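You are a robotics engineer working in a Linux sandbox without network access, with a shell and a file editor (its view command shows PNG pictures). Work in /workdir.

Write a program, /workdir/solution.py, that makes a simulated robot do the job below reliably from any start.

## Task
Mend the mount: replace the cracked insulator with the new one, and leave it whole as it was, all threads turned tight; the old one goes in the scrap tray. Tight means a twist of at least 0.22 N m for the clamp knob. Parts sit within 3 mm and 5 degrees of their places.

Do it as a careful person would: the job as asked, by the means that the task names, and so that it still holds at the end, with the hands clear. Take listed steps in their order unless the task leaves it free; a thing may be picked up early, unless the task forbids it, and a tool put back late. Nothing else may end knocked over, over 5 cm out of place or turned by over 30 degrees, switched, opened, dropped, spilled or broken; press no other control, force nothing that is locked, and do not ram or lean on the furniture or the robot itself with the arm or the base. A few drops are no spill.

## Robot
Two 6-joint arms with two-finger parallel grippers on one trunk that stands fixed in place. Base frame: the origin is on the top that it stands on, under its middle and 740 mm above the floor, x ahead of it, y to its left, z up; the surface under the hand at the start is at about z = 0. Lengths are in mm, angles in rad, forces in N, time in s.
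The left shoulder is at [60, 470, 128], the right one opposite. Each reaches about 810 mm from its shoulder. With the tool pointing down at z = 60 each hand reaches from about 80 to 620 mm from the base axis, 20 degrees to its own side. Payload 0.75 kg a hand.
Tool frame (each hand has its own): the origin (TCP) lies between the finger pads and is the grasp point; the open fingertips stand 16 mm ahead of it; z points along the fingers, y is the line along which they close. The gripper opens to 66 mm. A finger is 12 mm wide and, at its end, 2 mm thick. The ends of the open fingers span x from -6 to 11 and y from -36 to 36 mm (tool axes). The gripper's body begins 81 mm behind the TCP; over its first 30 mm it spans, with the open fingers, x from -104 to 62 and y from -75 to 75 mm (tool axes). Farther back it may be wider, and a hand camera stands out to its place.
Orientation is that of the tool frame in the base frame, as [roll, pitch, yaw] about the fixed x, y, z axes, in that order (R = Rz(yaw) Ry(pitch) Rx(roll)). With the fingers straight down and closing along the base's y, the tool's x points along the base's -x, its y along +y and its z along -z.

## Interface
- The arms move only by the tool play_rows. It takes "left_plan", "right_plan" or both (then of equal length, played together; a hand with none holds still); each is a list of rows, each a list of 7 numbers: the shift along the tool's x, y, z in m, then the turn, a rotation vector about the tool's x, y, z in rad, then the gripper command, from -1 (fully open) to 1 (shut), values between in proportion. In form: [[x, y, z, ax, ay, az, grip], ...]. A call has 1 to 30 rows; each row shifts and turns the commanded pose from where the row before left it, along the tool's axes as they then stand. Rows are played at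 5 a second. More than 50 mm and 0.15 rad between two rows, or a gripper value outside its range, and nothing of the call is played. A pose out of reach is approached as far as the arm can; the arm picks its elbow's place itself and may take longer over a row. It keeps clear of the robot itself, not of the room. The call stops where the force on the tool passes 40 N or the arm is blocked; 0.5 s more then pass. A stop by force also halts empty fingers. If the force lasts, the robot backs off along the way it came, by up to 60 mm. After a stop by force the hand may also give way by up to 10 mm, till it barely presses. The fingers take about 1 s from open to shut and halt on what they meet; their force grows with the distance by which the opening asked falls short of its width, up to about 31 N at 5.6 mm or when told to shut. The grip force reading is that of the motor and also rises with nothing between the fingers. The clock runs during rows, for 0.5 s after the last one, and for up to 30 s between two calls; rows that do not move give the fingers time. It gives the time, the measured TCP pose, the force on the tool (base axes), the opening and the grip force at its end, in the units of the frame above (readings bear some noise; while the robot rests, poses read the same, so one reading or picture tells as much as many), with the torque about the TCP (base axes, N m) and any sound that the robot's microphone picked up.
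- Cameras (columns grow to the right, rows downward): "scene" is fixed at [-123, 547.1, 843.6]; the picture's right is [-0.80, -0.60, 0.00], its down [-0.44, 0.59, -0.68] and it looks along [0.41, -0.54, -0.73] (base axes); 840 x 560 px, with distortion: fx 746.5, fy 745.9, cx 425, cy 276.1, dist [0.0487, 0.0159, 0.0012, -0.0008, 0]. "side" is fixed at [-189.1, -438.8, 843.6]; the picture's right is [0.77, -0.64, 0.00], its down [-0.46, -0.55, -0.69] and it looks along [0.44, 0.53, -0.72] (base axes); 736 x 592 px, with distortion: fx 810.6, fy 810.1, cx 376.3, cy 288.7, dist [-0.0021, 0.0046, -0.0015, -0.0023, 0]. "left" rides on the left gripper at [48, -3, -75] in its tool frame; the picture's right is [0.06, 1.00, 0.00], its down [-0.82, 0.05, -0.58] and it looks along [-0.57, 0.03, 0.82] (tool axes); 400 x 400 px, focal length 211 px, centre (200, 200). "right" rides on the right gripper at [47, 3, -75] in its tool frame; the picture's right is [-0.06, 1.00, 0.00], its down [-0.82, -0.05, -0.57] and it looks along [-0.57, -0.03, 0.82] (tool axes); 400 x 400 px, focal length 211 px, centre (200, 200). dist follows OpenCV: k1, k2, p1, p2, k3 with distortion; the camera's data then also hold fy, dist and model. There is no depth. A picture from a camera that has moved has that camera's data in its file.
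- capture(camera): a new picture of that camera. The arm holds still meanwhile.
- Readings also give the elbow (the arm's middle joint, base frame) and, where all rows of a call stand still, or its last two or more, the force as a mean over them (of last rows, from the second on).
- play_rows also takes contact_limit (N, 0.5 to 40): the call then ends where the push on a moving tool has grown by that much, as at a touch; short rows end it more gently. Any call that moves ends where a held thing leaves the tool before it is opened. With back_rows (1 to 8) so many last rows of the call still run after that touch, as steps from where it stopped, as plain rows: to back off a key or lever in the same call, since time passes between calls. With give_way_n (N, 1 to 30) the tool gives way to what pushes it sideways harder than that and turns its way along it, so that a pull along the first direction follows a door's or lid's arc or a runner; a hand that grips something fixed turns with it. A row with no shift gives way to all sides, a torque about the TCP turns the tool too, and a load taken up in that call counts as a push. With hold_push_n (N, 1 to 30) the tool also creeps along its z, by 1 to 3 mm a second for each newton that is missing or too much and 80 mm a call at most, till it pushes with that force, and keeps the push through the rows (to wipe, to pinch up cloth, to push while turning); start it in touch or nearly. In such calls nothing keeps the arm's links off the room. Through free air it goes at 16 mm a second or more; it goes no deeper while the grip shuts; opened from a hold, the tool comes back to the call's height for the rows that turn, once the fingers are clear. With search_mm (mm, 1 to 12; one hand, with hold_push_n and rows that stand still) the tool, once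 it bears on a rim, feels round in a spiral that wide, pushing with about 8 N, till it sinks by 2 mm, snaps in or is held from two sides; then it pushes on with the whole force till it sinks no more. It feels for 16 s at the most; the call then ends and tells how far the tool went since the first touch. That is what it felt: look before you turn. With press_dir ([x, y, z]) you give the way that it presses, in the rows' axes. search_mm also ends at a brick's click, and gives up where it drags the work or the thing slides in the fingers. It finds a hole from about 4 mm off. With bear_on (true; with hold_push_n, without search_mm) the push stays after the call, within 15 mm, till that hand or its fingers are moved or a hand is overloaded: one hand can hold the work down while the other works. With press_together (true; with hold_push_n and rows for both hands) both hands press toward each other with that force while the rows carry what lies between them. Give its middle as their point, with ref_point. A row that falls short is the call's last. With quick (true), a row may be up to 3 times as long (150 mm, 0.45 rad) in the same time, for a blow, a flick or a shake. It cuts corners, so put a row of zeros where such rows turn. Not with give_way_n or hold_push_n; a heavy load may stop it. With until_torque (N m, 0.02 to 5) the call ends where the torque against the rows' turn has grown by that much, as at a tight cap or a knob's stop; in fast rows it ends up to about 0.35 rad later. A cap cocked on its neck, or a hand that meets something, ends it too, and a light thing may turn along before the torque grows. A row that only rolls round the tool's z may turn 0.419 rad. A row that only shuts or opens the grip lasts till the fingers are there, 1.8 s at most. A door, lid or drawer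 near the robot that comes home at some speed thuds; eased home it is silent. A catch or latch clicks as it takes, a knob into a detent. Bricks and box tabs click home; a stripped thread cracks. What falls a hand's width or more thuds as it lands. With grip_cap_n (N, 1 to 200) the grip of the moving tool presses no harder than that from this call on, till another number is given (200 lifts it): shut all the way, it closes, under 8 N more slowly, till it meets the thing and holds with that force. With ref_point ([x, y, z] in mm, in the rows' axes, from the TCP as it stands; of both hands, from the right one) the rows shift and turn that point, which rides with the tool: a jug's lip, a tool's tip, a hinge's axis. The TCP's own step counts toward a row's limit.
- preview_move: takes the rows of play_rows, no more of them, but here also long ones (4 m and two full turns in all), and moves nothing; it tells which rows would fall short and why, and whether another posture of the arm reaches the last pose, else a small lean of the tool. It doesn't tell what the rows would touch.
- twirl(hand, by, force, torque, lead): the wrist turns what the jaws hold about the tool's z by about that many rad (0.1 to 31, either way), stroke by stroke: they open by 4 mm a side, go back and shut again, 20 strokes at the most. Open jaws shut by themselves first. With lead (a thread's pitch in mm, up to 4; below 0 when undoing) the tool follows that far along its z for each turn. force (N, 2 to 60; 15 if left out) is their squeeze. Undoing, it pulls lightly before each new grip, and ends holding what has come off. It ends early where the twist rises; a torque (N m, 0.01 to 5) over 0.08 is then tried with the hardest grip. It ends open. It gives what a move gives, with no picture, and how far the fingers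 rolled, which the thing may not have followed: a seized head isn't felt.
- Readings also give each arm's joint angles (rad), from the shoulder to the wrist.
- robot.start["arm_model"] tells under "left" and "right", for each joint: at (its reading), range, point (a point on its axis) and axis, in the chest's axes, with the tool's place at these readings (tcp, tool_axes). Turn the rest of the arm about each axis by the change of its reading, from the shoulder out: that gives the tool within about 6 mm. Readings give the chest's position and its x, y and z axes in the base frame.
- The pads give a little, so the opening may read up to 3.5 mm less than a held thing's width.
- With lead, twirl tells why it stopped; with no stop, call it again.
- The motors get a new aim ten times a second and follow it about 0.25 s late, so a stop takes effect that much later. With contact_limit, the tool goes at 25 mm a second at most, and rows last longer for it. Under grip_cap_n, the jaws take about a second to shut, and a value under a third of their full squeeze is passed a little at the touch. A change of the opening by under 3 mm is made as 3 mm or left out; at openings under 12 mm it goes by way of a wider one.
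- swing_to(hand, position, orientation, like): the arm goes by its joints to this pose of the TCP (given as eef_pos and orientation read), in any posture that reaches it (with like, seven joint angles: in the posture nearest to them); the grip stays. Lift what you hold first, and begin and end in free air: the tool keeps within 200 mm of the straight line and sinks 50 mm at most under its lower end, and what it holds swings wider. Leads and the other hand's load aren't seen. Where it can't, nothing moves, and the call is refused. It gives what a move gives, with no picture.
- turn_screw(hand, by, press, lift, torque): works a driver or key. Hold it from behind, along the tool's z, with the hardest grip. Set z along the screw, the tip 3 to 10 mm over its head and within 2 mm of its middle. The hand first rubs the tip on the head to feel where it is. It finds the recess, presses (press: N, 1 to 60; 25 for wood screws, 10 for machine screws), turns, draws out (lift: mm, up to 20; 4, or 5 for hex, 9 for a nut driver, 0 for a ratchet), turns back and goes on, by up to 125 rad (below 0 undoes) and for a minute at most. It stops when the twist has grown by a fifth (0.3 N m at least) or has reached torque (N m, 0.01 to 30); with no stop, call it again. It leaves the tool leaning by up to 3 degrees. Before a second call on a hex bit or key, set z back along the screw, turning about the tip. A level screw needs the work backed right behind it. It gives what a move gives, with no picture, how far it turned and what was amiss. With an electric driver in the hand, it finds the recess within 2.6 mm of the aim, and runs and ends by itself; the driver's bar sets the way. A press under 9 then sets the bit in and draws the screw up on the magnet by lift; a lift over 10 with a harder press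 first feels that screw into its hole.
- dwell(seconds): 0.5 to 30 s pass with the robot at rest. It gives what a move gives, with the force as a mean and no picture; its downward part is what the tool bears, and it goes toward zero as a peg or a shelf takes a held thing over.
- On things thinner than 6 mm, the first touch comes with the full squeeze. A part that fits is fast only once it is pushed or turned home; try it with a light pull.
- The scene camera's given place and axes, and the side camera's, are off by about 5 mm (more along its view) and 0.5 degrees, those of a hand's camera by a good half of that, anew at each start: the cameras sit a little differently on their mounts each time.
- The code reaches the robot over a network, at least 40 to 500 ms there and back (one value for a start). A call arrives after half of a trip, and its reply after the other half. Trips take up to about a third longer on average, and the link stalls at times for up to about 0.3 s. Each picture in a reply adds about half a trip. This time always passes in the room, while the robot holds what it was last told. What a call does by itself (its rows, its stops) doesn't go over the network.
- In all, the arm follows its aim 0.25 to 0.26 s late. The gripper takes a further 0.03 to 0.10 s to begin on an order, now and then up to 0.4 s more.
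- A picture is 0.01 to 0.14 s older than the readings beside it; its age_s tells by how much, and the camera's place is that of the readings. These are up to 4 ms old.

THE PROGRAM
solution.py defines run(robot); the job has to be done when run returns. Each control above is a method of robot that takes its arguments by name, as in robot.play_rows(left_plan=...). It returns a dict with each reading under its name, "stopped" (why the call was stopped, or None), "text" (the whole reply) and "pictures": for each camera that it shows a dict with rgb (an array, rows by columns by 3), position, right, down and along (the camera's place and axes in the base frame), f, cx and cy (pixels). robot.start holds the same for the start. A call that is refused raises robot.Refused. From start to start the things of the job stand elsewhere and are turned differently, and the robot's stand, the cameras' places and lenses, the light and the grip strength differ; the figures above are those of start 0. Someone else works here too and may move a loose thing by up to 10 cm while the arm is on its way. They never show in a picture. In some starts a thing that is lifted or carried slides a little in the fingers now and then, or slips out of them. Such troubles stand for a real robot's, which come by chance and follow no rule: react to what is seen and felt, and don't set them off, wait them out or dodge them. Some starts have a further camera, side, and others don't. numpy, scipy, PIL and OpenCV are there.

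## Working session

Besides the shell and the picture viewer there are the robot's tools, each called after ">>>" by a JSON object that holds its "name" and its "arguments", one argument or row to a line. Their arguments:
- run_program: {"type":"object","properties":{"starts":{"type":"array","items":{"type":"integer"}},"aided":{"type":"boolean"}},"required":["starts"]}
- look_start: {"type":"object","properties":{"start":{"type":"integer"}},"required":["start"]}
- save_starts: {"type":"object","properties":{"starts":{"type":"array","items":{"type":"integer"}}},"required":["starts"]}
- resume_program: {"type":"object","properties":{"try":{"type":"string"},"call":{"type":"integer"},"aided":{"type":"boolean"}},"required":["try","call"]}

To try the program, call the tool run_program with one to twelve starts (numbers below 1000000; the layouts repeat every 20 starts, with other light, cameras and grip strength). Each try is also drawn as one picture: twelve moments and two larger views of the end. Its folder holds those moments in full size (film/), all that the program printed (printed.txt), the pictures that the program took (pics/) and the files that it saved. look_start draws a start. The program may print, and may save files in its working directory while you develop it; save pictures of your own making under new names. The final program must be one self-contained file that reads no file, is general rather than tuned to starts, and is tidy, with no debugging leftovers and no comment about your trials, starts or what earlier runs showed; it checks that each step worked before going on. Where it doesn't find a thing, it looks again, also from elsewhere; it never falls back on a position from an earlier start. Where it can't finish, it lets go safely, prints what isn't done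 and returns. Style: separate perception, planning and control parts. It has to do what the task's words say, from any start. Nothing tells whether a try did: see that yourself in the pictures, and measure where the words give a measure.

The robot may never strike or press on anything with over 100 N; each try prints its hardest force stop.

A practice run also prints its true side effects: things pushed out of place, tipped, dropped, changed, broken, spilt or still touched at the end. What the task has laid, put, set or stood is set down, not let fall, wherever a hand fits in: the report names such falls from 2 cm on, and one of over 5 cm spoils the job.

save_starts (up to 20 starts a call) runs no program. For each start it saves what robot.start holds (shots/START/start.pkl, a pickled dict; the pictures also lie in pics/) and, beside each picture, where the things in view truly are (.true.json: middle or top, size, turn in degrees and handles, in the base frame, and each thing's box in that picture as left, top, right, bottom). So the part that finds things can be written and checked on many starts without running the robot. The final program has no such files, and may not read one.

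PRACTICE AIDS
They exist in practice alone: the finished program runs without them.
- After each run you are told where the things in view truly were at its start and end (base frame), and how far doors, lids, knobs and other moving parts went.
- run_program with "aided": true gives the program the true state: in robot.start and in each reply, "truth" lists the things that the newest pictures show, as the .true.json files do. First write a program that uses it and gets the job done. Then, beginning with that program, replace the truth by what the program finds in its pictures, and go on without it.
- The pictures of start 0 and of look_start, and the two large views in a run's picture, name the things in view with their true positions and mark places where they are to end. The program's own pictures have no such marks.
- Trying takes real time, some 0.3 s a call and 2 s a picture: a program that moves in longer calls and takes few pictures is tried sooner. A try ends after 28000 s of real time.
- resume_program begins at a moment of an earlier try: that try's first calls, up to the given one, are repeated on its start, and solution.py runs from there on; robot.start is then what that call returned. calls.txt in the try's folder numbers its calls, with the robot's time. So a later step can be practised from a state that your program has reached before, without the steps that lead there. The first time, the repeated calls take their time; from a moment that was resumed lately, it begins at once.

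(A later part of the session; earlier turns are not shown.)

```bash
cd /workdir; cat src/3_observer.py
```

```text
SURE, CERTAIN = 0.55, 0.85   # scores from which a thing counts as seen, and as seen beyond doubt
BENCH_MIDDLE, BENCH_RADIUS = np.array([180.0, 0.0]), 450.0
FLAT, PROPPED, ANYHOW = (0.7, 0.008), (2.0, 0.03), (12.0, 0.2)   # how unsure a thing's height and lean are


def likeliest(sightings):
    return max(sightings, key=lambda sighting: sighting.score)


def spins_freely(thing):
    return thing.shape.is_round and abs(thing.pose[2, 2]) > 0.96


def loose_spread(thing, level, height, lean):
    """How far a loose thing may be from its believed pose."""
    yaw = 0.001 if spins_freely(thing) else 2 * level / thing.shape.size[1]
    return in_own_axes(spread([level, level, height], [lean, lean, yaw]), thing.pose)


def all_yaws(thing):
    return [0.0] if spins_freely(thing) else np.arange(-12, 12) * np.pi / (12 if thing.shape.is_round else 24)


class Observer:
    """What is known of the bench, kept up to date from pictures. The mount's plate anchors all poses."""

    def __init__(self, robot):
        self.robot = robot
        self.plate = None
        self.things = []
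        self.relief = np.zeros((0, 3))   # points on tall things of unknown shape

    def without(self, *things):
        return [thing for thing in self.things if thing not in things and not thing.lost]

    def loose_parts(self):
        return [thing for thing in self.without() if thing.shape.grip_z and not thing.mounted]

    # ---- taking pictures

    def fixed_views(self):
        """New pictures of the fixed cameras, shifted to agree with the mount where they show it."""
        views = [View(self.robot.capture(camera=name)["pictures"][name])
                 for name in ("scene", "side") if name in self.robot.start["pictures"]]
        for view in views if self.plate else []:
            fit = fit_pose([view], self.plate, spread([9, 9, 0.5], [0.002, 0.002, 0.01]),
                           riders=self.without(self.plate), reaches=WIDE)
            if fit.support > 0.4:
                view.pose = self.plate.pose @ inverse(fit.pose) @ view.pose
        return views

    def look(self, arm):
        """A picture of the hand's camera. It corrects where the hand is, and where its load is."""
        view = View(self.robot.capture(camera=arm.side)["pictures"][arm.side])
        eye = arm.hand_eye
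        arm.joints = arm.chain.solve(view.pose @ inverse(eye.reported_camera))
        if not eye.knows_fingers and arm.load is None and arm.width > 60:
            eye.learn_fingers(view, arm.width)
        view.hide_fingers(eye.camera_on_hand(), arm.width)
        view.pose = eye.camera(arm.joints)
        view.shows_mount = self.plate is not None and self._take_bearings(arm, view)
        view.shows_load = arm.load is not None and self._measure_load(arm, view)
        return view

    def _take_bearings(self, arm, view):
        eye, plate = arm.hand_eye, self.plate
        held = [arm.load.at(arm.pose @ arm.grasp)] if arm.load else []
        riders = self.without(plate, arm.load)
        leeway = eye.leeway(arm.joints, plate.pose)
        doubt = np.sqrt(np.trace(leeway[:3, :3])) * view.focal[0] / np.linalg.norm(plate.middle() - view.eye)
        starts = [None]
        if doubt > 6 and not eye.knows_mount:
            yaws = yaw_of(plate.pose) + np.radians(np.arange(-9, 10, 3))
            starts += search(view, plate.at(np.eye(4)), held, plate.pose[:2, 3], 60, yaws)
        fits = [fit_pose([view], plate, leeway, held, riders, WIDE if doubt > 2 else NEAR, start) for start in starts]
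        fit = max(fits, key=lambda fit: fit.count * fit.support)
        if fit.support < 0.6 or fit.count < (25 if eye.knows_mount else 55):
            return False
        eye.learn(arm.joints, plate.pose, fit)
        view.pose = eye.camera(arm.joints)
        return True

    def _measure_load(self, arm, view):
        load, others = arm.load, self.without(arm.load)
        load.pose = arm.pose @ arm.grasp
        for slide, pitch, reaches, enough in ((1.0, 0.015, CLOSE, 0.8), (4.0, 0.06, WIDE, SURE), (8.0, 0.2, WIDE, 0.7)):
            leeway = in_own_axes(spread([slide, 0.7, slide], [0.012, pitch, 0.001 if load.shape.is_round else 0.02]),
                                 arm.grasp)
            fit = fit_pose([view], load, leeway, others, reaches=reaches)
            if fit.support > enough:
                arm.grasp, load.pose = inverse(arm.pose) @ fit.pose, fit.pose
                return True
        return False

    # ---- what gravity tells

    def gap_under(self, thing, pose):
        """How far a thing at this pose would fall; below 0 if it would be sunk into something."""
        points = carry(pose, thing.shape.skin)
        gaps = np.sort(points[:, 2] - heights_at(self.without(thing), points))
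        grazing = np.sum(gaps[:len(gaps) // 10] < -6)
        return min(gaps[grazing], points[:, 2].min())

    def rested(self, thing, pose):
        """The pose made square if it nearly is, and lowered onto what is just under it."""
        shape, lean = thing.shape, lean_of(pose)
        rest = min(shape.rests, key=lambda rest: abs(rest - lean))
        square = abs(rest - lean) < 0.2 and (shape.is_round or abs(abs(pose[2, 1]) - np.sin(rest)) < 0.045)
        if square or shape.is_round:
            level = square and rest in (UPRIGHT, UPSIDE_DOWN)
            yaw = yaw_of(pose) if level else np.arctan2(pose[0, 2], -pose[1, 2])
            turned = upright(*carry(pose, shape.middle), yaw) @ turn(rest if square else lean, 0, 0)
            pose = turned @ shift(*-shape.middle)
        gap = self.gap_under(thing, pose)
        return raised(pose, -gap) if abs(gap) < 5 else pose

    # ---- checking on things

    def confirm(self, view, thing, level=6.0):
        """Whether the picture shows a loose thing about where it is believed to be. If so, its pose is corrected."""
        others, resting = self.without(thing), thing.at(self.rested(thing, thing.pose))
        square = abs(resting.pose[2, :3]).max() > 0.9999
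        leeway = loose_spread(resting, level, *(FLAT if square else PROPPED))
        fit = fit_pose([view], resting, leeway, others, reaches=WIDE if level > 3 else NEAR)
        if judge([view], thing, fit, others) < SURE:
            return False
        thing.pose = fit.pose
        return True

    def turns_out_overturned(self, view, holder):
        """Whether a close picture shows the holder's lips on its other face. If so, its pose is corrected."""
        poses = holder.pose, holder.pose @ shift(0, 0, KNOB_SEAT - HOLDER_SEAT) @ turn(np.pi, 0, 0)
        trials = [holder.at(pose) for pose in poses]
        same, other = (fit_pose([view], trial, loose_spread(trial, 6.0, 6.0, 0.05), self.without(holder), reaches=WIDE)
                       for trial in trials)
        clearly = other.support > 0.7 and other.count * other.support > 1.15 * same.count * same.support
        if not clearly or self.gap_under(holder, other.pose) < -4:
            return False
        holder.pose = other.pose
        return True

    def on_studs(self, view, part):
        """Whether the picture shows a part at its seat, and a knob at any height. If so, its pose is noted."""
        others = self.without(part)
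        rise = (STUD_TOP - KNOB_SEAT) / 2 if part.shape is KNOB else 0.0
        leeway = spread([0.8, 0.8, 1 + rise], [0.008] * 3)
        fit = fit_pose([view], part.at(raised(part.seat, rise)), leeway, others)
        height = fit.pose[2, 3] - part.seat[2, 3]
        if judge([view], part, fit, others) < SURE or apart(fit.pose, part.seat) > 3 or abs(height - rise) > rise + 3:
            return False
        part.pose = raised(part.seat, np.clip(height, 0, 2 * rise))
        part.mounted, part.lost = True, False
        return True

    def looks_bare(self, view, thing, pose):
        """Whether the bench is bare where the thing is to rest, as far as the picture shows it."""
        level = upright(*pose[:2, 3], 0, yaw_of(pose))
        extent = carry(inverse(level) @ pose, thing.shape.skin)[:, :2]
        points = carry(level, sheet(*np.c_[extent.min(0) - 8, extent.max(0) + 8], 0, 7))
        pixels = view.project(points)
        seen = view.shows(pixels) & (first_hit(self.without(), view.eye, points - view.eye)[2] < 0)
        tints = nearest(view.tint, pixels)
        strange = (np.linalg.norm(tints[:, :2], axis=1) > 0.12) | (tints[:, 2] < -0.17)
        return (strange & seen).sum() <= 3 + 0.1 * seen.sum()

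    def tell_cracked(self, views, insulators):
        """The one of two insulators that is burnt black and not red, or None if the pictures leave a doubt."""
        red, seen = np.transpose([count_colour(views, old, self.without(old)) for old in insulators])
        shares = red / np.maximum(seen, 1)
        return insulators[shares.argmin()] if seen.min() >= 60 and np.ptp(shares) > 0.35 else None

    # ---- searching

    def _suggestions(self, view, thing, centre, radius, tumbled):
        """Poses near a level place that the picture hints at: on the bench, then at each level of the mount."""
        shape, others, places = thing.shape, self.without(thing), [(0, centre, radius)]
        if tumbled and np.linalg.norm(self.plate.middle()[:2] - centre) < radius + 120:
            near = (centre, radius) if radius < 120 else (self.plate.middle()[:2], 120)
            places += [(level, *near) for level in (PLATE_TOP, 40, HOLDER_SEAT, STUD_TOP)]
        # A long thing does not land on its end; it stands so only if it was put so.
        rests = [rest for rest in (shape.rests if tumbled else [UPRIGHT])
                 if shape.is_round or rest != ON_SIDE or abs(lean_of(thing.pose) - rest) < 0.3]
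        for level, centre, radius in places:
            trials = [thing.at(raised(shape.grounded(turn(rest, 0, 0)), level)) for rest in rests]
            yield [thing.at(pose) for trial in trials
                   for pose in search(view, trial, others, centre, radius, all_yaws(trial))]

    def _sighting(self, views, thing, trial, unsureness):
        """A suggested pose, fitted to the pictures. It scores less if it floats, and nothing if it is sunk."""
        others, leeway = self.without(thing), loose_spread(trial, 6.0, *unsureness)
        fit = fit_pose(views[:1], trial, leeway, others, reaches=WIDE if unsureness is ANYHOW else NEAR)
        if len(views) > 1:
            fit = fit_pose(views, trial, leeway, others, reaches=WIDE, start=fit.pose)
        gap = self.gap_under(thing, fit.pose)
        doubt = np.clip(0.03 * (abs(gap) - 3), 0, 0.3) + 0.05 * (unsureness is ANYHOW)
        return Sighting(fit.pose, (gap > -12) * (judge(views, thing, fit, others) - doubt))

    def _recognise(self, views, thing, centre, radius, tumbled, shunned=()):
        """The likeliest pose of a loose thing near a level place. The first picture suggests poses, all judge them."""
        sightings = [Sighting(None, 0.0)]
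        for trials in self._suggestions(views[0], thing, centre, radius, tumbled):
            sightings += [self._sighting(views, thing, trial, unsureness)
                          for trial in trials for unsureness in ([FLAT, ANYHOW] if tumbled else [FLAT])
                          if all(np.linalg.norm(trial.middle()[:2] - place) > 30 for place in shunned)]
            if likeliest(sightings).score > CERTAIN:
                break
        return likeliest(sightings)

    def spot(self, views, thing, centre=BENCH_MIDDLE, radius=BENCH_RADIUS, tumbled=False, shunned=()):
        """Whether one of the pictures shows a thing within the radius. If so, its pose is noted."""
        return self._note(thing, likeliest(self._recognise([view], thing, centre, radius, tumbled, shunned)
                                           for view in views))

    def examine(self, views, thing):
        """Whether pictures from several sides agree on how a thing lies near its pose. If so, that is noted."""
        return self._note(thing, likeliest(self._recognise(order, thing, thing.middle()[:2], 50, True)
                                           for order in (views, views[::-1])))

    def _note(self, thing, sighting):
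        if sighting.score < SURE:
            return False
        pose = self.rested(thing, sighting.pose)
        if lean_of(pose) < 1 and pose[:3, 0] @ thing.pose[:3, 0] < 0:
            pose = pose @ turn(0, 0, np.pi)
        thing.pose, thing.lost, thing.mounted = pose, False, False
        if thing not in self.things:
            self.things.append(thing)
        return True

    def spot_mount(self, views, parts):
        """Look for the mount, which has these parts at these seats, and note it and them."""
        plate, best = Thing("mount", PLATE), Sighting(None, 0.0)
        leeway = spread([6, 6, 0.3], [0.001, 0.001, 0.08])
        for view in views:
            for pose in search(view, plate, [], BENCH_MIDDLE, 300, all_yaws(plate)):
                riders = [part.at(pose @ seat) for part, seat in parts.items()]
                fit = fit_pose([view], plate.at(pose), leeway, riders=riders)
                riders = [part.at(fit.pose @ seat) for part, seat in parts.items()]
                best = likeliest([best, Sighting(fit.pose, judge([view], plate, fit, riders))])
            if best.score > 0.7:
                break
        if best.score < 0.45:
            return False
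        plate.pose = upright(*best.pose[:2, 3], 0, yaw_of(best.pose))
        for part, seat in parts.items():
            part.pose = part.seat = plate.pose @ seat
            part.mounted = True
        self.plate, self.things = plate, [plate, *parts]
        return True

    def add_relief(self, first, second):
        points = triangulate(first, second)
        on_mount = (abs(carry(inverse(self.plate.pose), points)) < (65, 125, 135)).all(1)
        tall = points[(points[:, 2] > 65) & (points[:, 2] < 300) & ~on_mount]
        self.relief = flattened(np.vstack([self.relief, tall]))
```

```bash
cd /workdir; cat src/4_planning.py; cat src/5_control.py
```

```text
# =============================================================================
# Planning
# =============================================================================

OPEN = 66.0
LOOKOUT_HEIGHT = 250.0
MOST_TILT = np.radians(50)   # of the hand near the bench

Grip = namedtuple("Grip", "grasp opening")


@lru_cache
def hand_points(width=OPEN):
    """Points of the hand in the tool frame: fingers from the tips up, camera, rail, the box behind it and the wrist."""
    half = width / 2
    finger = np.vstack([sheet((-6, 11), (half, half + 3), 16), sheet((-8, 12), (half, half + 6), 8),
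                        sheet((-10, 13), (half, half + 10), 0), sheet((-14, 15), (half, half + 17), -16),
                        sheet((-24, 24), (half, half + 30), -44)])
    return np.vstack([finger, finger * (1, -1, 1), sheet((30, 66), (-15, 15), -62, 15),
                      sheet((-36, 36), (-75, 75), -68, 18), sheet((-106, -40), (-28, 28), -92, 18),
                      *(line((-108, -34, z), (-108, 34, z), 13)[0] for z in (-106, -120, -135)),
                      *(ring((0, 0), 45, z, 28)[0] for z in (-150, -200))])


def usual_grasp(shape):
    """The pose of a standing thing in the tool frame when it is held from above by its middle."""
    return inverse(hand_down(0, 0, shape.grip_z, np.pi / 2))


def width_held(shape, grasp):
    return shape.size[2 if abs(grasp[1, 2]) > 0.7 else 0]


def same_looking_turns(shape):
    return np.arange(0, 2 * np.pi, np.pi / 12 if shape.is_round else np.pi)


def stands(thing):
    return lean_of(thing.pose) < 0.6


class Terrain:
    """How high things stand on the bench, cell by cell, and the same widened by some margins."""

    CELL, CORNER, CELLS = 2.0, np.array([-200.0, -660.0]), (480, 660)
    PLACES = CORNER + CELL * np.moveaxis(np.indices(CELLS), 0, -1)
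    MARGINS = (0, 2, 4, 8, 16, 28)
    STEEPEST = 1.8   # a tall thing of unknown shape is taken to spread at this slope below its points
    # As discs (x, radius, top): the robot's foot with its mast, which leans back, and the stand of an arm.
    TRUNK = [(0, 52, 60), (0, 42, 110)] + [(30 - 0.3 * z, 24, z) for z in range(130, 520, 25)]
    STAND = [(0, 108, 10), (0, 72, 90), (0, 50, 180), (-90, 62, 85), (-140, 62, 85), (-190, 62, 85)]

    def __init__(self, ground, things):
        height = ground.copy()
        for thing in things:
            near = (abs(self.PLACES - thing.middle()[:2]) < 0.7 * thing.shape.size.max() + 8).all(-1)
            height[near] = np.maximum(height[near], heights_at([thing], self.PLACES[near]))
        self.heights = {0: height}
        for last, margin in zip(self.MARGINS, self.MARGINS[1:]):
            disc = cv2.getStructuringElement(cv2.MORPH_ELLIPSE, (1 + 2 * int((margin - last) / self.CELL),) * 2)
            self.heights[margin] = cv2.dilate(self.heights[last], disc)

    @classmethod
    def ground(cls, relief, shoulders):
        """The heights of what never moves: the robot's own parts and the tall things."""
        height = np.zeros(cls.CELLS, np.float32)
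        xs, ys = np.moveaxis(cls.PLACES, -1, 0)
        for x, y, z in relief:
            np.maximum(height, z - cls.STEEPEST * np.hypot(xs - x, ys - y), out=height)
        for (x, y, _), discs in [((0, 0, 0), cls.TRUNK)] + [(place, cls.STAND) for place in shoulders]:
            for ahead, radius, top in discs:
                np.maximum(height, top * (np.hypot(xs - x - ahead, ys - y) < radius), out=height)
        return height

    def overlap(self, points, margin):
        """How far a set of points (the last but one axis) would have to rise to be clear with this margin."""
        cells = np.clip(np.round((points[..., :2] - self.CORNER) / self.CELL).astype(int), 0, np.subtract(self.CELLS, 1))
        return (self.heights[margin][cells[..., 0], cells[..., 1]] - points[..., 2]).max(-1)

    def room(self, points):
        """The widest margin with which a set of points is clear; below 0 if it is not clear at all."""
        return np.max([np.where(self.overlap(points, margin) < 1, margin, -20) for margin in self.MARGINS], axis=0)


def can_work_at(chain, place):
    """Whether the arm can pick at this level place, and lift what it picked."""
    return min(chain.slack(np.r_[place[:2], z]) for z in (20, 140)) > 0


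# ---- holding things

def rest_for(shape, grasp):
    """The most upright rest at which a held thing can be put down."""
    return next((rest for rest in shape.rests if abs(lean_of(FINGERS_DOWN @ grasp) - rest) < MOST_TILT), UPRIGHT)


def is_usual(shape, grasp):
    """Whether a thing is held from above by its middle."""
    return lean_of(FINGERS_DOWN @ grasp) < 0.3 and abs(carry(grasp, shape.middle)[0]) < 12


def rights(thing, grasp):
    return rest_for(thing.shape, grasp) < lean_of(thing.pose) - 0.5


def grasps_for(thing):
    """The ways to hold a thing as it lies, each with its merit. The best let it be put down more upright."""
    shape = thing.shape
    holds = [(turn(0, 0, angle) @ shift(0, along, 0), -30 * (along != 0) - abs(along) / 3)
             for angle in same_looking_turns(shape) for along in ([0] if thing.mounted else shape.holds)]
    if stands(thing):
        return [(shift(0, 0, 8) @ turn(0, pitch, 0) @ shift(0, 0, -8) @ usual_grasp(shape) @ hold, merit - 120 * abs(pitch))
                for pitch in ([0] if thing.mounted else [0, 0.5, -0.5]) for hold, merit in holds]
    back = max(4.0, (21 - shape.middle[2]) * np.sqrt(2))
    approaches = [(slant, side) for slant in np.radians(np.arange(15, 181, 15)) for side in (np.pi / 2, -np.pi / 2)]
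    approaches += [(ON_SIDE, 0), (ON_SIDE, np.pi)] * shape.is_round
    grasps = []
    for slant, side in approaches:
        for hold, merit in holds:
            grasp = inverse(hold @ shift(*shape.middle) @ turn(slant, 0, 0) @ hand_down(0, 0, back, side))
            hand = thing.pose @ inverse(grasp)
            camera_above, canted = hand[2, 0] > -0.3, abs(hand[2, 1])
            if camera_above and canted < 0.55 and tilt_of(hand) < MOST_TILT:
                tilts = tilt_of(hand), abs(lean_of(FINGERS_DOWN @ grasp) - rest_for(shape, grasp))
                grasps.append((grasp, merit + 200 * rights(thing, grasp) - 30 * max(tilts) - 60 * canted))
    return grasps


def plan_grip(terrain, chain, thing, facing, righting_only=False):
    """How to take a thing so that the fingers have the most room, or None if they have none.

    Among equals, the hand keeps the side by which it held the thing before, and then has its yaw nearest to facing.
    """
    options = []
    for grasp, merit in grasps_for(thing):
        hand, width = thing.pose @ inverse(grasp), width_held(thing.shape, grasp)
        if chain.slack(hand[:3, 3], hand[:3, 2]) < 0 or (righting_only and not rights(thing, grasp)):
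            continue
        merit += 7 * (thing.last_grasp is not None and grasp[:3, 0] @ thing.last_grasp[:3, 0] > 0)
        merit -= 2 * abs(wrapped(hand_yaw(hand) - facing))
        rooms = {opening: min(terrain.room(carry(hand, hand_points(opening))), (opening - width) / 2 - 1)
                 for opening in (OPEN, width + 14, width + 6)}
        opening = max(rooms, key=rooms.get)
        if rooms[opening] >= 0:
            options.append((merit + 3 * min(rooms[opening], 6) + rooms[opening], hand, Grip(grasp, opening)))
    for _, hand, grip in sorted(options, key=lambda option: -option[0]):
        if chain.can_take(hand) and chain.can_take(at_height(hand, thing.top() + 45)):
            return grip
    return None


def plan_shove(terrain, chain, thing):
    """The poses between which the shut fingers push a wedged thing to where it can be taken, or None."""
    skin, middle = thing.skin(), thing.middle()
    for distance in range(30, 151, 15):
        for yaw in yaw_of(thing.pose) + same_looking_turns(thing.shape):
            way = heading(yaw + np.pi / 2)
            behind = skin[(skin - middle) @ way < ((skin - middle) @ way).min() + 8]
            place = middle + way * (((behind - middle) @ way).min() - 18)
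            start = hand_down(*place[:2], max(0, behind[:, 2].min()) + 18, yaw)
            start = min(start, start @ turn(0, 0, np.pi), key=lambda hand: abs(chain.spin(place, hand_yaw(hand))))
            end = shift(*way * (distance + 12)) @ start
            steps = np.linspace(0, distance, 12)[:, None, None] * way
            blocked = max(terrain.overlap(carry(start, hand_points(0)) + steps, 2).max(),
                          terrain.overlap(skin + steps, 0).max() - max(0, terrain.overlap(skin, 0)) - 3)
            freed = shift(*(middle + distance * way)[:2], 0) @ thing.shape.grounded(
                upright(0, 0, 0, yaw_of(thing.pose)) if stands(thing) else thing.pose)
            if (blocked < 1 and chain.can_take(start) and chain.can_take(end)
                    and terrain.room(carry(freed, thing.shape.skin)) >= 4
                    and plan_grip(terrain, chain, thing.at(freed), yaw)):
                return start, end
    return None


def plan_turn(terrain, chain, shape, pose, grasp, facing):
    """Of the poses at which a held thing looks the same, the one that leaves the hand the most room.

    Among equals, a long thing is not turned, and the hand's yaw is nearest to facing. Gives the hand's pose or None.
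    """
    points, best = hand_points(), (-np.inf, None)
    for angle in same_looking_turns(shape):
        hand = pose @ turn(0, 0, angle) @ inverse(grasp)
        if chain.can_take(hand):
            merit = 7 * (angle == 0 and not shape.is_round) - 2 * abs(wrapped(hand_yaw(hand) - facing))
            best = max(best, (min(terrain.room(carry(hand, points)), 16) + merit, hand), key=lambda entry: entry[0])
    return best[1]


def plan_rest(shape, grasp):
    """The most upright way in which a held thing can be put down, as its pose over the origin."""
    held, rest = FINGERS_DOWN @ grasp, rest_for(shape, grasp)
    return shape.grounded(turn(*unit(np.cross(held[:3, 2], (0, 0, 1))) * (lean_of(held) - rest)) @ held)


def can_be_righted(terrain, chain, thing):
    """Whether a lying thing can be taken so as to put it down more upright, even if it rolls a little."""
    return all(plan_grip(terrain, chain, thing.at(nudged(thing.pose, twist)), 0, righting_only=True)
               for twist in [(18, 0, 0, 0, 0, 0.1), (-18, 0, 0, 0, 0, -0.1), (0, 18, 0, 0, 0, -0.1), (0, -18, 0, 0, 0, 0.1)])


def plan_spot(terrain, chains, thing, grasp, shunned):
    """A free place for a held thing at which all these arms can take it, as its pose there, or None.

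    Shunned tells for level places what it costs to take them.
    """
    rest = plan_rest(thing.shape, grasp)
    places = np.mgrid[50:430:12.0, -380:381:12.0, 0:1].reshape(3, -1).T
    for chain in chains:
        places = places[(chain.slack(places + (0, 0, 20)) > 0) & (chain.slack(places + (0, 0, 140)) > 0)]
    cost = np.linalg.norm(places[:, :2] - thing.middle()[:2], axis=1) + shunned(places)
    points = np.vstack([carry(rest @ inverse(grasp), hand_points()), carry(rest, thing.shape.skin[::2])])
    points[:, 2] = np.maximum(points[:, 2], 0)
    yaws = np.arange(-np.pi, np.pi, np.pi / 6)
    totals = []
    for yaw in yaws:
        room = terrain.room(carry(turn(0, 0, yaw), points) + places[:, None])
        spin = np.max([abs(chain.spin(places, yaw + hand_yaw(rest @ inverse(grasp)))) for chain in chains], axis=0)
        totals.append(np.where((room >= 4) & (spin < Chain.MOST_SPIN - 0.2), cost + 12 * (28 - room) + 10 * spin, np.inf))
    for turned, at in zip(*np.unravel_index(np.argsort(totals, axis=None)[:1500], np.shape(totals))):
        put = thing.at(upright(*places[at], yaws[turned]) @ rest)
        if (totals[turned][at] < np.inf
                and all(chains[0].can_take(raised(put.pose, by) @ inverse(grasp)) for by in (0, 70))
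                and (stands(put) or can_be_righted(terrain, chains[0], put))):
            return put.pose
    return None


# ---- getting about

def lifted_clear(terrain, chain, stops, points, ceiling):
    """The poses, raised as far as it takes to swing these points through them clear of everything, or None."""
    height = min(stop[2, 3] for stop in stops)
    while height <= min(ceiling, 40 + max(chain.lifted(stop, ceiling)[2, 3] for stop in stops)):
        route = [chain.lifted(stop, height) for stop in stops]
        joints = [chain.solve(stop) for stop in route]
        path = [chain.forward(angles)[0] for leg in zip(joints, joints[1:]) for angles in np.linspace(*leg, 30)]
        short = 14 + terrain.overlap(np.vstack([carry(pose, points) for pose in path]), 8)
        if short <= 0:
            return route
        height += np.clip(short, 6, 40)
    return None


def plan_route(terrain, chain, start, goal, points):
    """Poses that the hand swings through, from right above the start to right above the goal, or None.

    The way is direct if it can be low, else it goes round by one more pose.
    """
    ends = np.array([start[:3, 3], goal[:3, 3]])
    spins = chain.spin(ends, np.array([hand_yaw(start), hand_yaw(goal)]))
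    places = np.vstack([ends, ends.mean(0) + sheet((-120, 120), (-120, 120), 0, 65)])
    places = places[chain.slack(places) > 0]
    places = places[np.linalg.norm(places[:, None] - ends, axis=-1).sum(1).argsort()]
    ways = [[start, goal]] + [[start, hand_down(*place, chain.bearing(place) + spin), goal]
                              for place in places for spin in (*spins, spins.mean())]
    for ceiling in (max(190, *ends[:, 2]) + 20, 330):
        for stops in ways:
            route = lifted_clear(terrain, chain, stops, points, ceiling)
            if route:
                return route
    return None


def plan_stroke(terrain, chain, place):
    """The least and the greatest yaw between which the hand can roll freely at a knob, or None."""
    yaws = chain.bearing(place) + np.arange(-2.7, 2.71, 0.15)
    points = np.array([carry(hand_down(*place, yaw), hand_points(54)) for yaw in yaws])
    runs, count = ndimage.label(terrain.overlap(points, 16) <= 0)
    if not count:
        return None
    free = yaws[runs == 1 + np.bincount(runs)[1:].argmax()]
    return free[0], free[-1]


def plan_lookouts(terrain, chain, place, height=LOOKOUT_HEIGHT):
    """Poses from which the hand's camera sees a level place, each from another side."""
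    points, poses = hand_points(), []
    for yaw in chain.bearing(place) + np.radians([0, 100, -100, 50, -50, 150, -150]):
        for distance in np.array([0.7, 0.45, 0.95, 0.2]) * height:
            pose = hand_down(*(place - distance * heading(yaw))[:2], height, yaw)
            if chain.can_take(pose) and terrain.room(carry(raised(pose, -20), points)) >= 16:
                poses.append(pose)
                break
    return poses


# =============================================================================
# Control
# =============================================================================

class Setback(Exception):
    """A step went wrong and may be tried again."""


class Failure(Exception):
    """The job cannot go on."""


class Lag:
    """How far each soft joint rests from its command: a sag, and a friction against the way it last went.

    A small Kalman filter for each joint learns the sag, and by what factor the friction is off.
    """

    FRICTION = np.array([2.5, 4, 8, 2.5, 4, 3]) * 1e-3
    FRICTION_PER_MM = np.array([0, 3.4, 0, 0, 0, 0]) * 1e-5   # it grows as the arm reaches out
    NOISE = 0.0025

    def __init__(self, chain):
        self.chain = chain
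        self.state = np.tile((0.0, 1.0), (6, 1))
        self.covariance = np.tile(spread(0.01, 0.3), (6, 1, 1))

    def _terms(self, joints, way):
        reach = np.linalg.norm(self.chain.forward(joints)[0][:2, 3] - self.chain.shoulder[:2])
        return np.c_[np.ones(6), way * (self.FRICTION + reach * self.FRICTION_PER_MM)]

    def command_for(self, joints, way=0):
        """The commanded pose at which the joints stop at these angles, each coming the way of its sign."""
        return self.chain.forward(joints + (self._terms(joints, way) * self.state).sum(1))[0]

    def moved(self, distance):
        self.covariance += spread(min(0.015, 0.001 + 5e-5 * distance), 0.01)

    def learn(self, joints, lag, change):
        """Take in the lag after a move through free air that changed the joints by so much."""
        slid = abs(change) > 0.003
        beyond_sag = lag - self.state[:, 0]
        terms = self._terms(joints, np.sign(np.where(slid, change, beyond_sag)))
        telling = slid | (abs(beyond_sag) > abs(terms[:, 1] * self.state[:, 1]))
        link = np.einsum("jab,jb->ja", self.covariance, terms)
        gain = link * (telling / ((link * terms).sum(1) + self.NOISE ** 2))[:, None]
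        self.state += gain * (lag - (terms * self.state).sum(1))[:, None]
        self.state[:, 1] = np.clip(self.state[:, 1], 0.3, 2.5)
        self.covariance -= gain[:, :, None] * link[:, None, :]


class Arm:
    """One arm. Its commands make up for the lag of its joints."""

    RUN_UP = np.array([14, 48, 33, 18, 33, 20]) * 1e-3   # enough to get each joint sliding
    BEARING_FORCE = 26.0                                 # N upward; more than the joints' friction feigns

    def __init__(self, robot, side):
        self.robot, self.side = robot, side
        start = robot.start
        self.chain = Chain(start["arm_model"][side], np.array(start["chest position"]))
        self.lag = Lag(self.chain)
        measured = self._read(start)
        self.hand_eye = HandEye(self.chain, inverse(measured) @ View(start["pictures"][side]).pose)
        # At rest, the shoulder hangs a little below a command that has the fingers straight down.
        droop = self.chain.forward(self.joints)[1][3:, 1] @ np.cross(measured[:3, 2], (0, 0, -1))
        self.command = self.chain.forward(self.joints + (0, droop, 0, 0, 0, 0))[0]
        self.home = hand_down(self.chain.shoulder[0] + 215, self.chain.shoulder[1], 305, 0)
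        self.opening = OPEN
        self.load, self.grasp = None, None

    @property
    def pose(self):
        return self.hand_eye.tool(self.joints)

    def _read(self, reply):
        self.reply = reply
        self.width = reply[self.side + "_width"]
        self.force, self.torque = (np.array(reply[self.side + name]) for name in ("_wrist_force", "_torque"))
        axes = Rotation.from_euler("xyz", reply[self.side + "_orientation"]).as_matrix()
        pose = frame(axes, reply[self.side + "_eef_pos"])
        self.joints = self.chain.solve(pose)
        return pose

    def _play(self, poses, **limits):
        """Send the command through these poses, a row each. Gives why it was stopped, if it was."""
        joints_before, stopped = self.joints, None
        for first in range(0, len(poses), 30):
            stops = [self.command, *poses[first:first + 30]]
            steps = [to_twist(inverse(a) @ b) / (1000, 1000, 1000, 1, 1, 1) for a, b in zip(stops, stops[1:])]
            rows = [[*step.tolist(), float(1 - 2 * self.opening / OPEN)] for step in steps]
            reply = self.robot.play_rows(**{self.side + "_plan": rows}, **limits)
            self.command = self._command_after(reply["text"], stops, self._read(reply))
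            stopped = reply["stopped"] or ("out of reach" if "out of reach" in reply["text"] else None)
            if stopped:
                break
        if self.load and "left the tool" in (stopped or ""):
            self.width = 0.0
        distance = abs(self.joints - joints_before) @ (400, 400, 300, 150, 150, 30)
        self.hand_eye.moved(distance)
        self.lag.moved(distance)
        if self.load:
            self.load.pose = self.pose @ self.grasp
        return stopped

    def _command_after(self, text, stops, measured):
        """The commanded pose that the robot goes on from, after rows that were to take it through these stops."""
        if "commanded pose is now the measured" in text:
            return measured
        if "lies on the row's line" in text:
            row = int(re.search(r"stopped in row (\d+)", text)[1])
            steps = np.diff(stops[:row + 1], axis=0)[:, :3, 3]
            way = unit(next((step for step in steps[::-1] if abs(step).max() > 1e-3), steps[-1]))
            return shift(*way * (way @ (measured - stops[row])[:3, 3])) @ stops[row]
        return self.lag.command_for(self.joints) if "out of reach" in text else stops[-1]

    def _follow(self, path, free=True, way=None, **limits):
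        """Take the joints through these angles. Free is false where the hand may meet something."""
        before = self.joints
        ways = np.clip(np.diff([before, *path], axis=0) * len(path) / 0.002, -1, 1)
        poses = [self.lag.command_for(joints, own if way is None else way) for joints, own in zip(path, ways)]
        stopped = self._play(self._bridged(poses) + poses[-1:] * (1 if free else 2), **limits)
        if free and not stopped:
            if self.force[2] > self.BEARING_FORCE:
                return "it bears on something"
            change = ways[-1] * abs(self.joints - before) if way is None else way
            self.lag.learn(self.joints, self.chain.solve(self.command) - self.joints, change)
        return stopped

    def _bridged(self, poses):
        """The poses, with more between any two that are too far apart for one row."""
        result = []
        for start, end in zip([self.command, *poses], poses):
            way = to_twist(inverse(start) @ end)
            count = 1 + int(max(np.linalg.norm(way[:3]) / 45, np.linalg.norm(way[3:]) / 0.145))
            result += [between(start, end, (row + 1) / count) for row in range(count)]
        return result

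    def aim(self, goal, step=20.0, free=True, **limits):
        """One straight move."""
        start = self.pose
        way = to_twist(inverse(start) @ goal)
        count = 1 + int(max(np.linalg.norm(way[:3]) / step, np.linalg.norm(way[3:]) / 0.12))
        path = [self.hand_eye.joints_for(between(start, goal, (row + 1) / count)) for row in range(count)]
        return self._follow(path, free, **limits)

    def swing(self, goal):
        """One move through free air, with all joints turning evenly."""
        end = self.hand_eye.joints_for(goal)
        coarse = [self.chain.forward(joints)[0] for joints in np.linspace(self.joints, end, 21)]
        steps = np.array([to_twist(inverse(a) @ b) for a, b in zip(coarse, coarse[1:])])
        count = 1 + int(20 * max(np.linalg.norm(steps[:, :3], axis=1).max() / 25,
                                 np.linalg.norm(steps[:, 3:], axis=1).max() / 0.13))
        self._expect_free(self._follow(np.linspace(self.joints, end, count + 1)[1:]))

    def _expect_free(self, stopped):
        self.check_load()
        if stopped:
            raise Setback(f"the {self.side} hand was stopped ({stopped})")

    def _settle(self, goal):
        """Back off upward and come in again, for joints that stick make no small steps."""
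        joints = self.hand_eye.joints_for(goal)
        way = np.sign(self.hand_eye.joints_for(raised(goal, -10)) - joints)
        sideways = self.chain.forward(joints)[1][:3]
        way[[0, 3, 5]] = 1, -np.sign(sideways[:, 0] @ sideways[:, 3]), 1
        shares = (0.6, 1, 1, 0.8, 0.6, 0.4, 0.2, 0)
        return self._follow([joints - share * way * self.RUN_UP for share in shares], way=way)

    def is_at(self, goal, level, height):
        pose = self.pose
        angle = np.linalg.norm(rotation_vector(goal[:3, :3] @ pose[:3, :3].T))
        return apart(pose, goal) < level and abs(pose[2, 3] - goal[2, 3]) < height and angle < 0.015 * level

    def reach(self, goal, level=0.6, height=1.5, step=20.0, **limits):
        """Go straight to a pose in free air, and correct till the hand is within these distances of it."""
        for attempt in range(6):
            if self.is_at(goal, level, height):
                break
            finely = level < 2 and (attempt > 0 or self.is_at(goal, 4, 4))
            self._expect_free(self._settle(goal) if finely else self.aim(goal, step, **limits))

    def relax(self, rows=2):
        """Stop pushing or pulling."""
        self._play(self._bridged([self.lag.command_for(self.joints)] * rows))

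    def set_opening(self, opening):
        self.opening = opening
        self.relax(4)

    def roll(self, angle, step=0.4, lead=0.0, rest=0, **limits):
        """Turn the hand about its fingers' line, anticlockwise as seen from above; it rises by lead a turn."""
        count = 1 + int(abs(angle) / step)
        angles = [*np.linspace(0, angle, count + 1)[1:], *[angle] * rest]
        return self._play([self.command @ shift(0, 0, -lead * a / (2 * np.pi)) @ turn(0, 0, -a) for a in angles],
                          **limits)

    def holds(self, width):
        return abs(self.width - width) < 4.5

    def check_load(self):
        if self.load and not self.holds(width_held(self.load.shape, self.grasp)):
            thing, self.load = self.load, None
            thing.lost = True
            raise Setback(f"the {thing.name} slipped out of the fingers")
```

```bash
cd /workdir; sed -n 1,330p src/6_job.py
```

```text
# =============================================================================
# The job
# =============================================================================

THREAD_PITCH = 1.5
SEATING_TWIST = 0.15   # N m; a rise by this much tells that a knob has met the holder
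TIGHT_TWIST = 0.40     # N m as read: the 0.22 that are asked, the wrist's own friction and a margin
THREAD_PULL = 13.5     # N as read: more than the arm's friction, less than makes the fingers slide
TOUCH = 22.0           # N; a push that grows by this much ends a careful move
STROKE_OPENING = 52.0  # of the fingers while they roll back round a knob
ATTEMPTS = 5
SWEEP = [np.array([x, y, 0.0]) for x in (140, 340) for y in (250, 0, -250)]


@contextmanager
def lost_on_setback(thing):
    """For moves that may displace a thing if they go wrong."""
    try:
        yield
    except Setback:
        thing.lost = True
        raise


class Workshop:
    """The two arms at the bench, and the skills that the job is made of."""

    def __init__(self, robot):
        self.arms = [Arm(robot, "left"), Arm(robot, "right")]
        self.observer = Observer(robot)
        self.look = self.observer.look
        self.busy = None
        self.ground = self.map_ground()

    def persist(self, step):
        """Do a step. After a setback, get clear and do what is left of it."""
        setback = None
        for _ in range(2 * ATTEMPTS):
            try:
                if setback:
                    self.get_clear()
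                return step()
            except Setback as error:
                setback = error
                print(f"Setback: {setback}.")
        raise Failure(setback)

    def give_up(self):
        """Set down what is held and take the hands away."""
        self.get_clear()
        for arm in self.arms:
            if arm.load:
                self.park(arm)
        self.withdraw()

    # ---- getting about

    def get_clear(self):
        arm = self.busy
        if arm is None:
            return
        arm.relax()
        if arm.load is None and arm.opening == 0 and arm.width > 6:
            arm.set_opening(min(OPEN, arm.width + 14))
        arm.reach(arm.chain.lifted(arm.pose, 140), 5, 8, step=10)
        if arm.load is None:
            arm.set_opening(OPEN)

    def map_ground(self):
        return Terrain.ground(self.observer.relief, [arm.chain.shoulder for arm in self.arms])

    def terrain(self, *without):
        return Terrain(self.ground, self.observer.without(*without))

    def nearest_arms(self, place):
        return sorted(self.arms, key=lambda arm: np.linalg.norm(arm.chain.shoulder - place) - 30 * (arm is self.busy))

    def arms_for(self, place, name):
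        """The arms that can work at a place, the nearer one first."""
        able = [arm for arm in self.nearest_arms(place) if can_work_at(arm.chain, place)]
        if not able:
            raise Failure(f"the {name} is out of reach")
        return able

    def takers(self, thing):
        """The arms that can pick a thing; if there is none, the nearest one."""
        if thing.mounted:
            return self.arms_for(thing.middle(), thing.name)
        terrain, arms = self.terrain(thing), self.nearest_arms(thing.middle())
        return [arm for arm in arms if plan_grip(terrain, arm.chain, thing, 0)] or arms[:1]

    def travel(self, arm, goal, level=2.0, height=3.0):
        """Take the hand up, across and down to a pose, with the other arm out of the way."""
        if self.busy not in (arm, None):
            self.withdraw()
        self.busy = arm
        points = hand_points(arm.width)
        if arm.load:
            points = np.vstack([points, carry(arm.grasp, arm.load.shape.skin)])
        route = plan_route(self.terrain(arm.load), arm.chain, arm.pose, goal, points)
        if route is None:
            raise Setback(f"the {arm.side} hand has no free way")
        if arm.pose[2, 3] < route[0][2, 3] - 3:
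            arm.reach(route[0], 4, 5, step=12)
        for stop in route[1:]:
            arm.swing(stop)
        arm.reach(goal, level, height)

    def withdraw(self):
        if self.busy:
            self.travel(self.busy, self.busy.home, 15, 15)
            self.busy = None

    # ---- finding things

    def views_of(self, place, height, count):
        """Pictures of a place from one side after the other."""
        lookouts = [(arm, pose) for arm in self.nearest_arms(place)
                    for pose in plan_lookouts(self.terrain(), arm.chain, place, height)]
        for arm, pose in lookouts[:count]:
            self.travel(arm, pose, 10, 10)
            yield self.look(arm)

    def find_mount(self, parts):
        for arm in self.arms:
            self.look(arm)
            arm.swing(arm.home)
        if self.observer.spot_mount(self.observer.fixed_views(), parts):
            return
        for arm in self.arms:
            side = np.sign(arm.chain.shoulder[1])
            for y, yaw in ((260, -0.8), (120, 0)):
                self.travel(arm, hand_down(130, y * side, arm.home[2, 3], yaw * side), 10, 10)
                if self.observer.spot_mount([self.look(arm)], parts):
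                    return
        raise Failure("the mount was not found")

    def survey(self):
        """Let each arm take its bearings from the mount, and map what stands tall on the bench."""
        views, middle = [], self.observer.plate.middle()
        for arm in self.arms[::-1]:
            for lookout in plan_lookouts(self.terrain(), arm.chain, middle):
                if lookout[0, 3] < middle[0] + 40 and not (arm.hand_eye.knows_mount and arm.hand_eye.knows_fingers):
                    self.travel(arm, lookout, 10, 10)
                    views.append(self.look(arm))
            if not arm.hand_eye.knows_mount:
                raise Failure(f"the {arm.side} hand's camera does not find the mount")
            for number, y in enumerate((90, 160, 230, 300)):
                self.travel(arm, hand_down(170, y * np.sign(arm.chain.shoulder[1]), LOOKOUT_HEIGHT, 0), 10, 10)
                views.append(self.look(arm))
                if number:
                    self.observer.add_relief(*views[-2:])
                    self.ground = self.map_ground()
        return views

    def find_cracked(self, views, insulators):
        views = list(views)
        more = self.views_of(self.observer.plate.middle(), 170, 8)
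        while (cracked := self.observer.tell_cracked(views, insulators)) is None:
            views.append(next(more, None))
            if views[-1] is None:
                raise Failure("neither insulator can be told to be the cracked one")
        return cracked

    def sights(self, thing, everywhere):
        """Pictures that may show a lost thing, each with where to search: round its last place, then everywhere."""
        if thing in self.observer.things:
            place = thing.middle()
            for view in self.views_of(place, 200, 3):
                yield view, place[:2], 180
        if everywhere:
            self.withdraw()
            for view in self.observer.fixed_views():
                yield view, BENCH_MIDDLE, BENCH_RADIUS
            for place in SWEEP:
                for view in self.views_of(place, LOOKOUT_HEIGHT, 2):
                    yield view, place[:2], 200

    def locate(self, thing, everywhere=True):
        """Whether a search finds a thing, on the studs or from two sides wherever it lies."""
        observer, last_seen, decoys = self.observer, thing.pose, []
        for view, centre, radius in self.sights(thing, everywhere):
            if thing.seat is not None and observer.on_studs(view, thing):
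                return True
            for _ in range(2):
                if not observer.spot([view], thing, centre, radius, tumbled=True, shunned=decoys):
                    break
                views = list(self.views_of(thing.middle(), max(160, thing.top() + 90), 2))
                if views and observer.examine(views, thing):
                    return True
                decoys.append(thing.middle()[:2])
                thing.pose, thing.lost = last_seen, True
        return False

    def is_in_place(self, thing):
        """Whether a loose thing is seen where it is believed to be. If not, it counts as lost."""
        thing.lost = not any(self.observer.confirm(view, thing) for view in self.views_of(thing.middle(), 160, 2))
        return not thing.lost

    def find(self, thing):
        """Search for a thing, and for those beside it that it may have knocked away."""
        beside = [other for other in self.observer.loose_parts() if other is not thing and apart(other.pose, thing.pose) < 220]
        knocked = [other for other in beside if not self.is_in_place(other)]
        if not self.locate(thing):
            raise Failure(f"the {thing.name} was not found within reach")
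        for other in knocked:
            self.locate(other, everywhere=False)

    def check_place(self, arm, thing, level):
        view = self.look(arm)
        if thing.mounted:
            return
        if thing.shape is HOLDER and self.observer.turns_out_overturned(view, thing):
            raise Setback(f"the {thing.name} lies the other way up")
        if not self.observer.confirm(view, thing, level):
            thing.lost = True
            raise Setback(f"the {thing.name} is not where it was")

    # ---- picking and putting

    def facing(self, arm, place):
        """The hand's yaw at which its camera has the most of the mount before it."""
        way = self.observer.plate.middle()[:2] - place[:2]
        return np.arctan2(way[1], way[0]) if np.linalg.norm(way) > 20 else arm.chain.bearing(place)

    def bearer(self, thing):
        return next((arm for arm in self.arms if arm.load is thing), None)

    def shut_on(self, arm, thing, width):
        arm.set_opening(0)
        if not arm.holds(width):
            thing.lost = True
            raise Setback(f"the fingers missed the {thing.name}")

    def pick(self, arm, thing):
        """Take a thing from where it lies, or off the studs, and lift it clear."""
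        terrain = self.terrain(thing)
        grip = plan_grip(terrain, arm.chain, thing, self.facing(arm, thing.middle()))
        if grip is None:
            self.make_room(arm, thing)
            raise Setback(f"the {thing.name} had to be got free")

        def hand():
            return thing.pose @ inverse(grip.grasp)

        top = max(thing.top(), STUD_TOP * thing.mounted)
        self.travel(arm, at_height(hand(), top + 45))
        self.check_place(arm, thing, 6.0)
        if terrain.room(carry(hand(), hand_points(grip.opening))) < 0:
            raise Setback(f"the {thing.name} leaves the fingers less room than it seemed")
        roomy, arm.opening = grip.opening == OPEN, grip.opening
        with lost_on_setback(thing):
            arm.reach(at_height(hand(), top + 26), 2 if roomy else 0.8, 4, step=5, contact_limit=TOUCH)
            arm.reach(raised(hand(), 3), 2.5, 3, step=5, contact_limit=TOUCH)
            self.check_place(arm, thing, 2.0)
            arm.reach(hand(), 1.0 if roomy else 2.0, 1.2)
        self.shut_on(arm, thing, width_held(thing.shape, grip.grasp))
        arm.load, arm.grasp = thing, inverse(arm.pose) @ thing.pose
        arm.grasp[1, 3] -= carry(arm.grasp, thing.shape.middle)[1]
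        if thing.mounted and not thing.shape.is_round:
            thing.last_grasp = grip.grasp
        self.lift(arm)

    def make_room(self, arm, thing):
        """Put a loose part elsewhere that is in the fingers' way to a thing, or else push the thing free."""
        for other in self.observer.loose_parts():
            if other is not thing and plan_grip(self.terrain(thing, other), arm.chain, thing, 0):
                taker = self.takers(other)[0]
                if plan_grip(self.terrain(other), taker.chain, other, 0):
                    self.pick(taker, other)
                    return self.park(taker)
        self.shove(arm, thing)

    def shove(self, arm, thing):
        """Push a thing that the fingers cannot get round to a freer place."""
        poses = None if thing.mounted else plan_shove(self.terrain(thing), arm.chain, thing)
        if poses is None:
            raise Failure(f"the {thing.name} lies where the fingers cannot get at it")
        start, end = poses
        self.travel(arm, at_height(start, thing.top() + 45))
        self.check_place(arm, thing, 6.0)
        arm.set_opening(0)
        arm.reach(start, 2.5, 2, step=5, contact_limit=TOUCH)
        arm.aim(end, step=5, free=False, contact_limit=TOUCH)
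        thing.pose, thing.lost = shift(*(arm.pose - start)[:3, 3]) @ thing.pose, True

    def lift(self, arm):
        thing = arm.load
        rise = max(25, 15 + self.terrain(thing).overlap(thing.skin(), 16))
        arm.reach(arm.chain.lifted(arm.pose, arm.pose[2, 3] + min(rise, STUD_TOP + 20)), 4, 5, step=7)
        thing.mounted = False
        self.look(arm)

    def let_go(self, arm):
        thing = arm.load
        arm.relax()
        arm.load = None
        arm.set_opening(min(OPEN, width_held(thing.shape, arm.grasp) + 14))
        arm.opening = OPEN
        arm.reach(at_height(arm.pose, thing.top() + 45), 4, 6, step=10)

    def set_down(self, arm, pose):
        """Lower the load onto its place from right above it, and let go."""
        thing, hand = arm.load, pose @ inverse(arm.grasp)
        floor = thing.at(pose).bottom()
        fingers_first = max(0, floor - carry(hand, hand_points(arm.width))[:, 2].min())
        arm.reach(raised(hand, 14), 2, 2, step=10)
        arm.aim(raised(hand, fingers_first - 2.5), step=2.5, free=False, contact_limit=TOUCH)
        arm.check_load()
        is_down = thing.bottom() < floor + fingers_first + 5
        self.let_go(arm)
        if not (is_down and self.observer.confirm(self.look(arm), thing, 4.0)):
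            thing.lost = True
            raise Setback(f"the {thing.name} does not rest as it was put")

    def park(self, arm, for_both=False):
        """Set the load down on a free spot of the bench, if asked on one that both arms reach.

        A heavy part is not taken over the small ones if that can be helped.
        """
        thing, refused = arm.load, []
        small = [other.middle() for other in self.observer.loose_parts() if other.shape.is_round and not thing.shape.is_round]
        chains = [arm.chain] + [other.chain for other in self.arms if for_both and other is not arm]

        def shunned(places):
            slacks = np.array([other.chain.slack(places + (0, 0, 60)) for other in self.arms])
            near_limit, shared = np.maximum(0, 100 - slacks.max(0)), slacks.min(0) > -40
            near_refused = sum(np.linalg.norm(places - place, axis=1) < 90 for place in refused)
            passed_over = sum(np.clip(130 - distance_to_ways(place, thing.middle(), places), 0, 70) for place in small)
            return 4 * near_limit + 150 * shared * (not for_both) + 1000 * near_refused + 2 * passed_over
```

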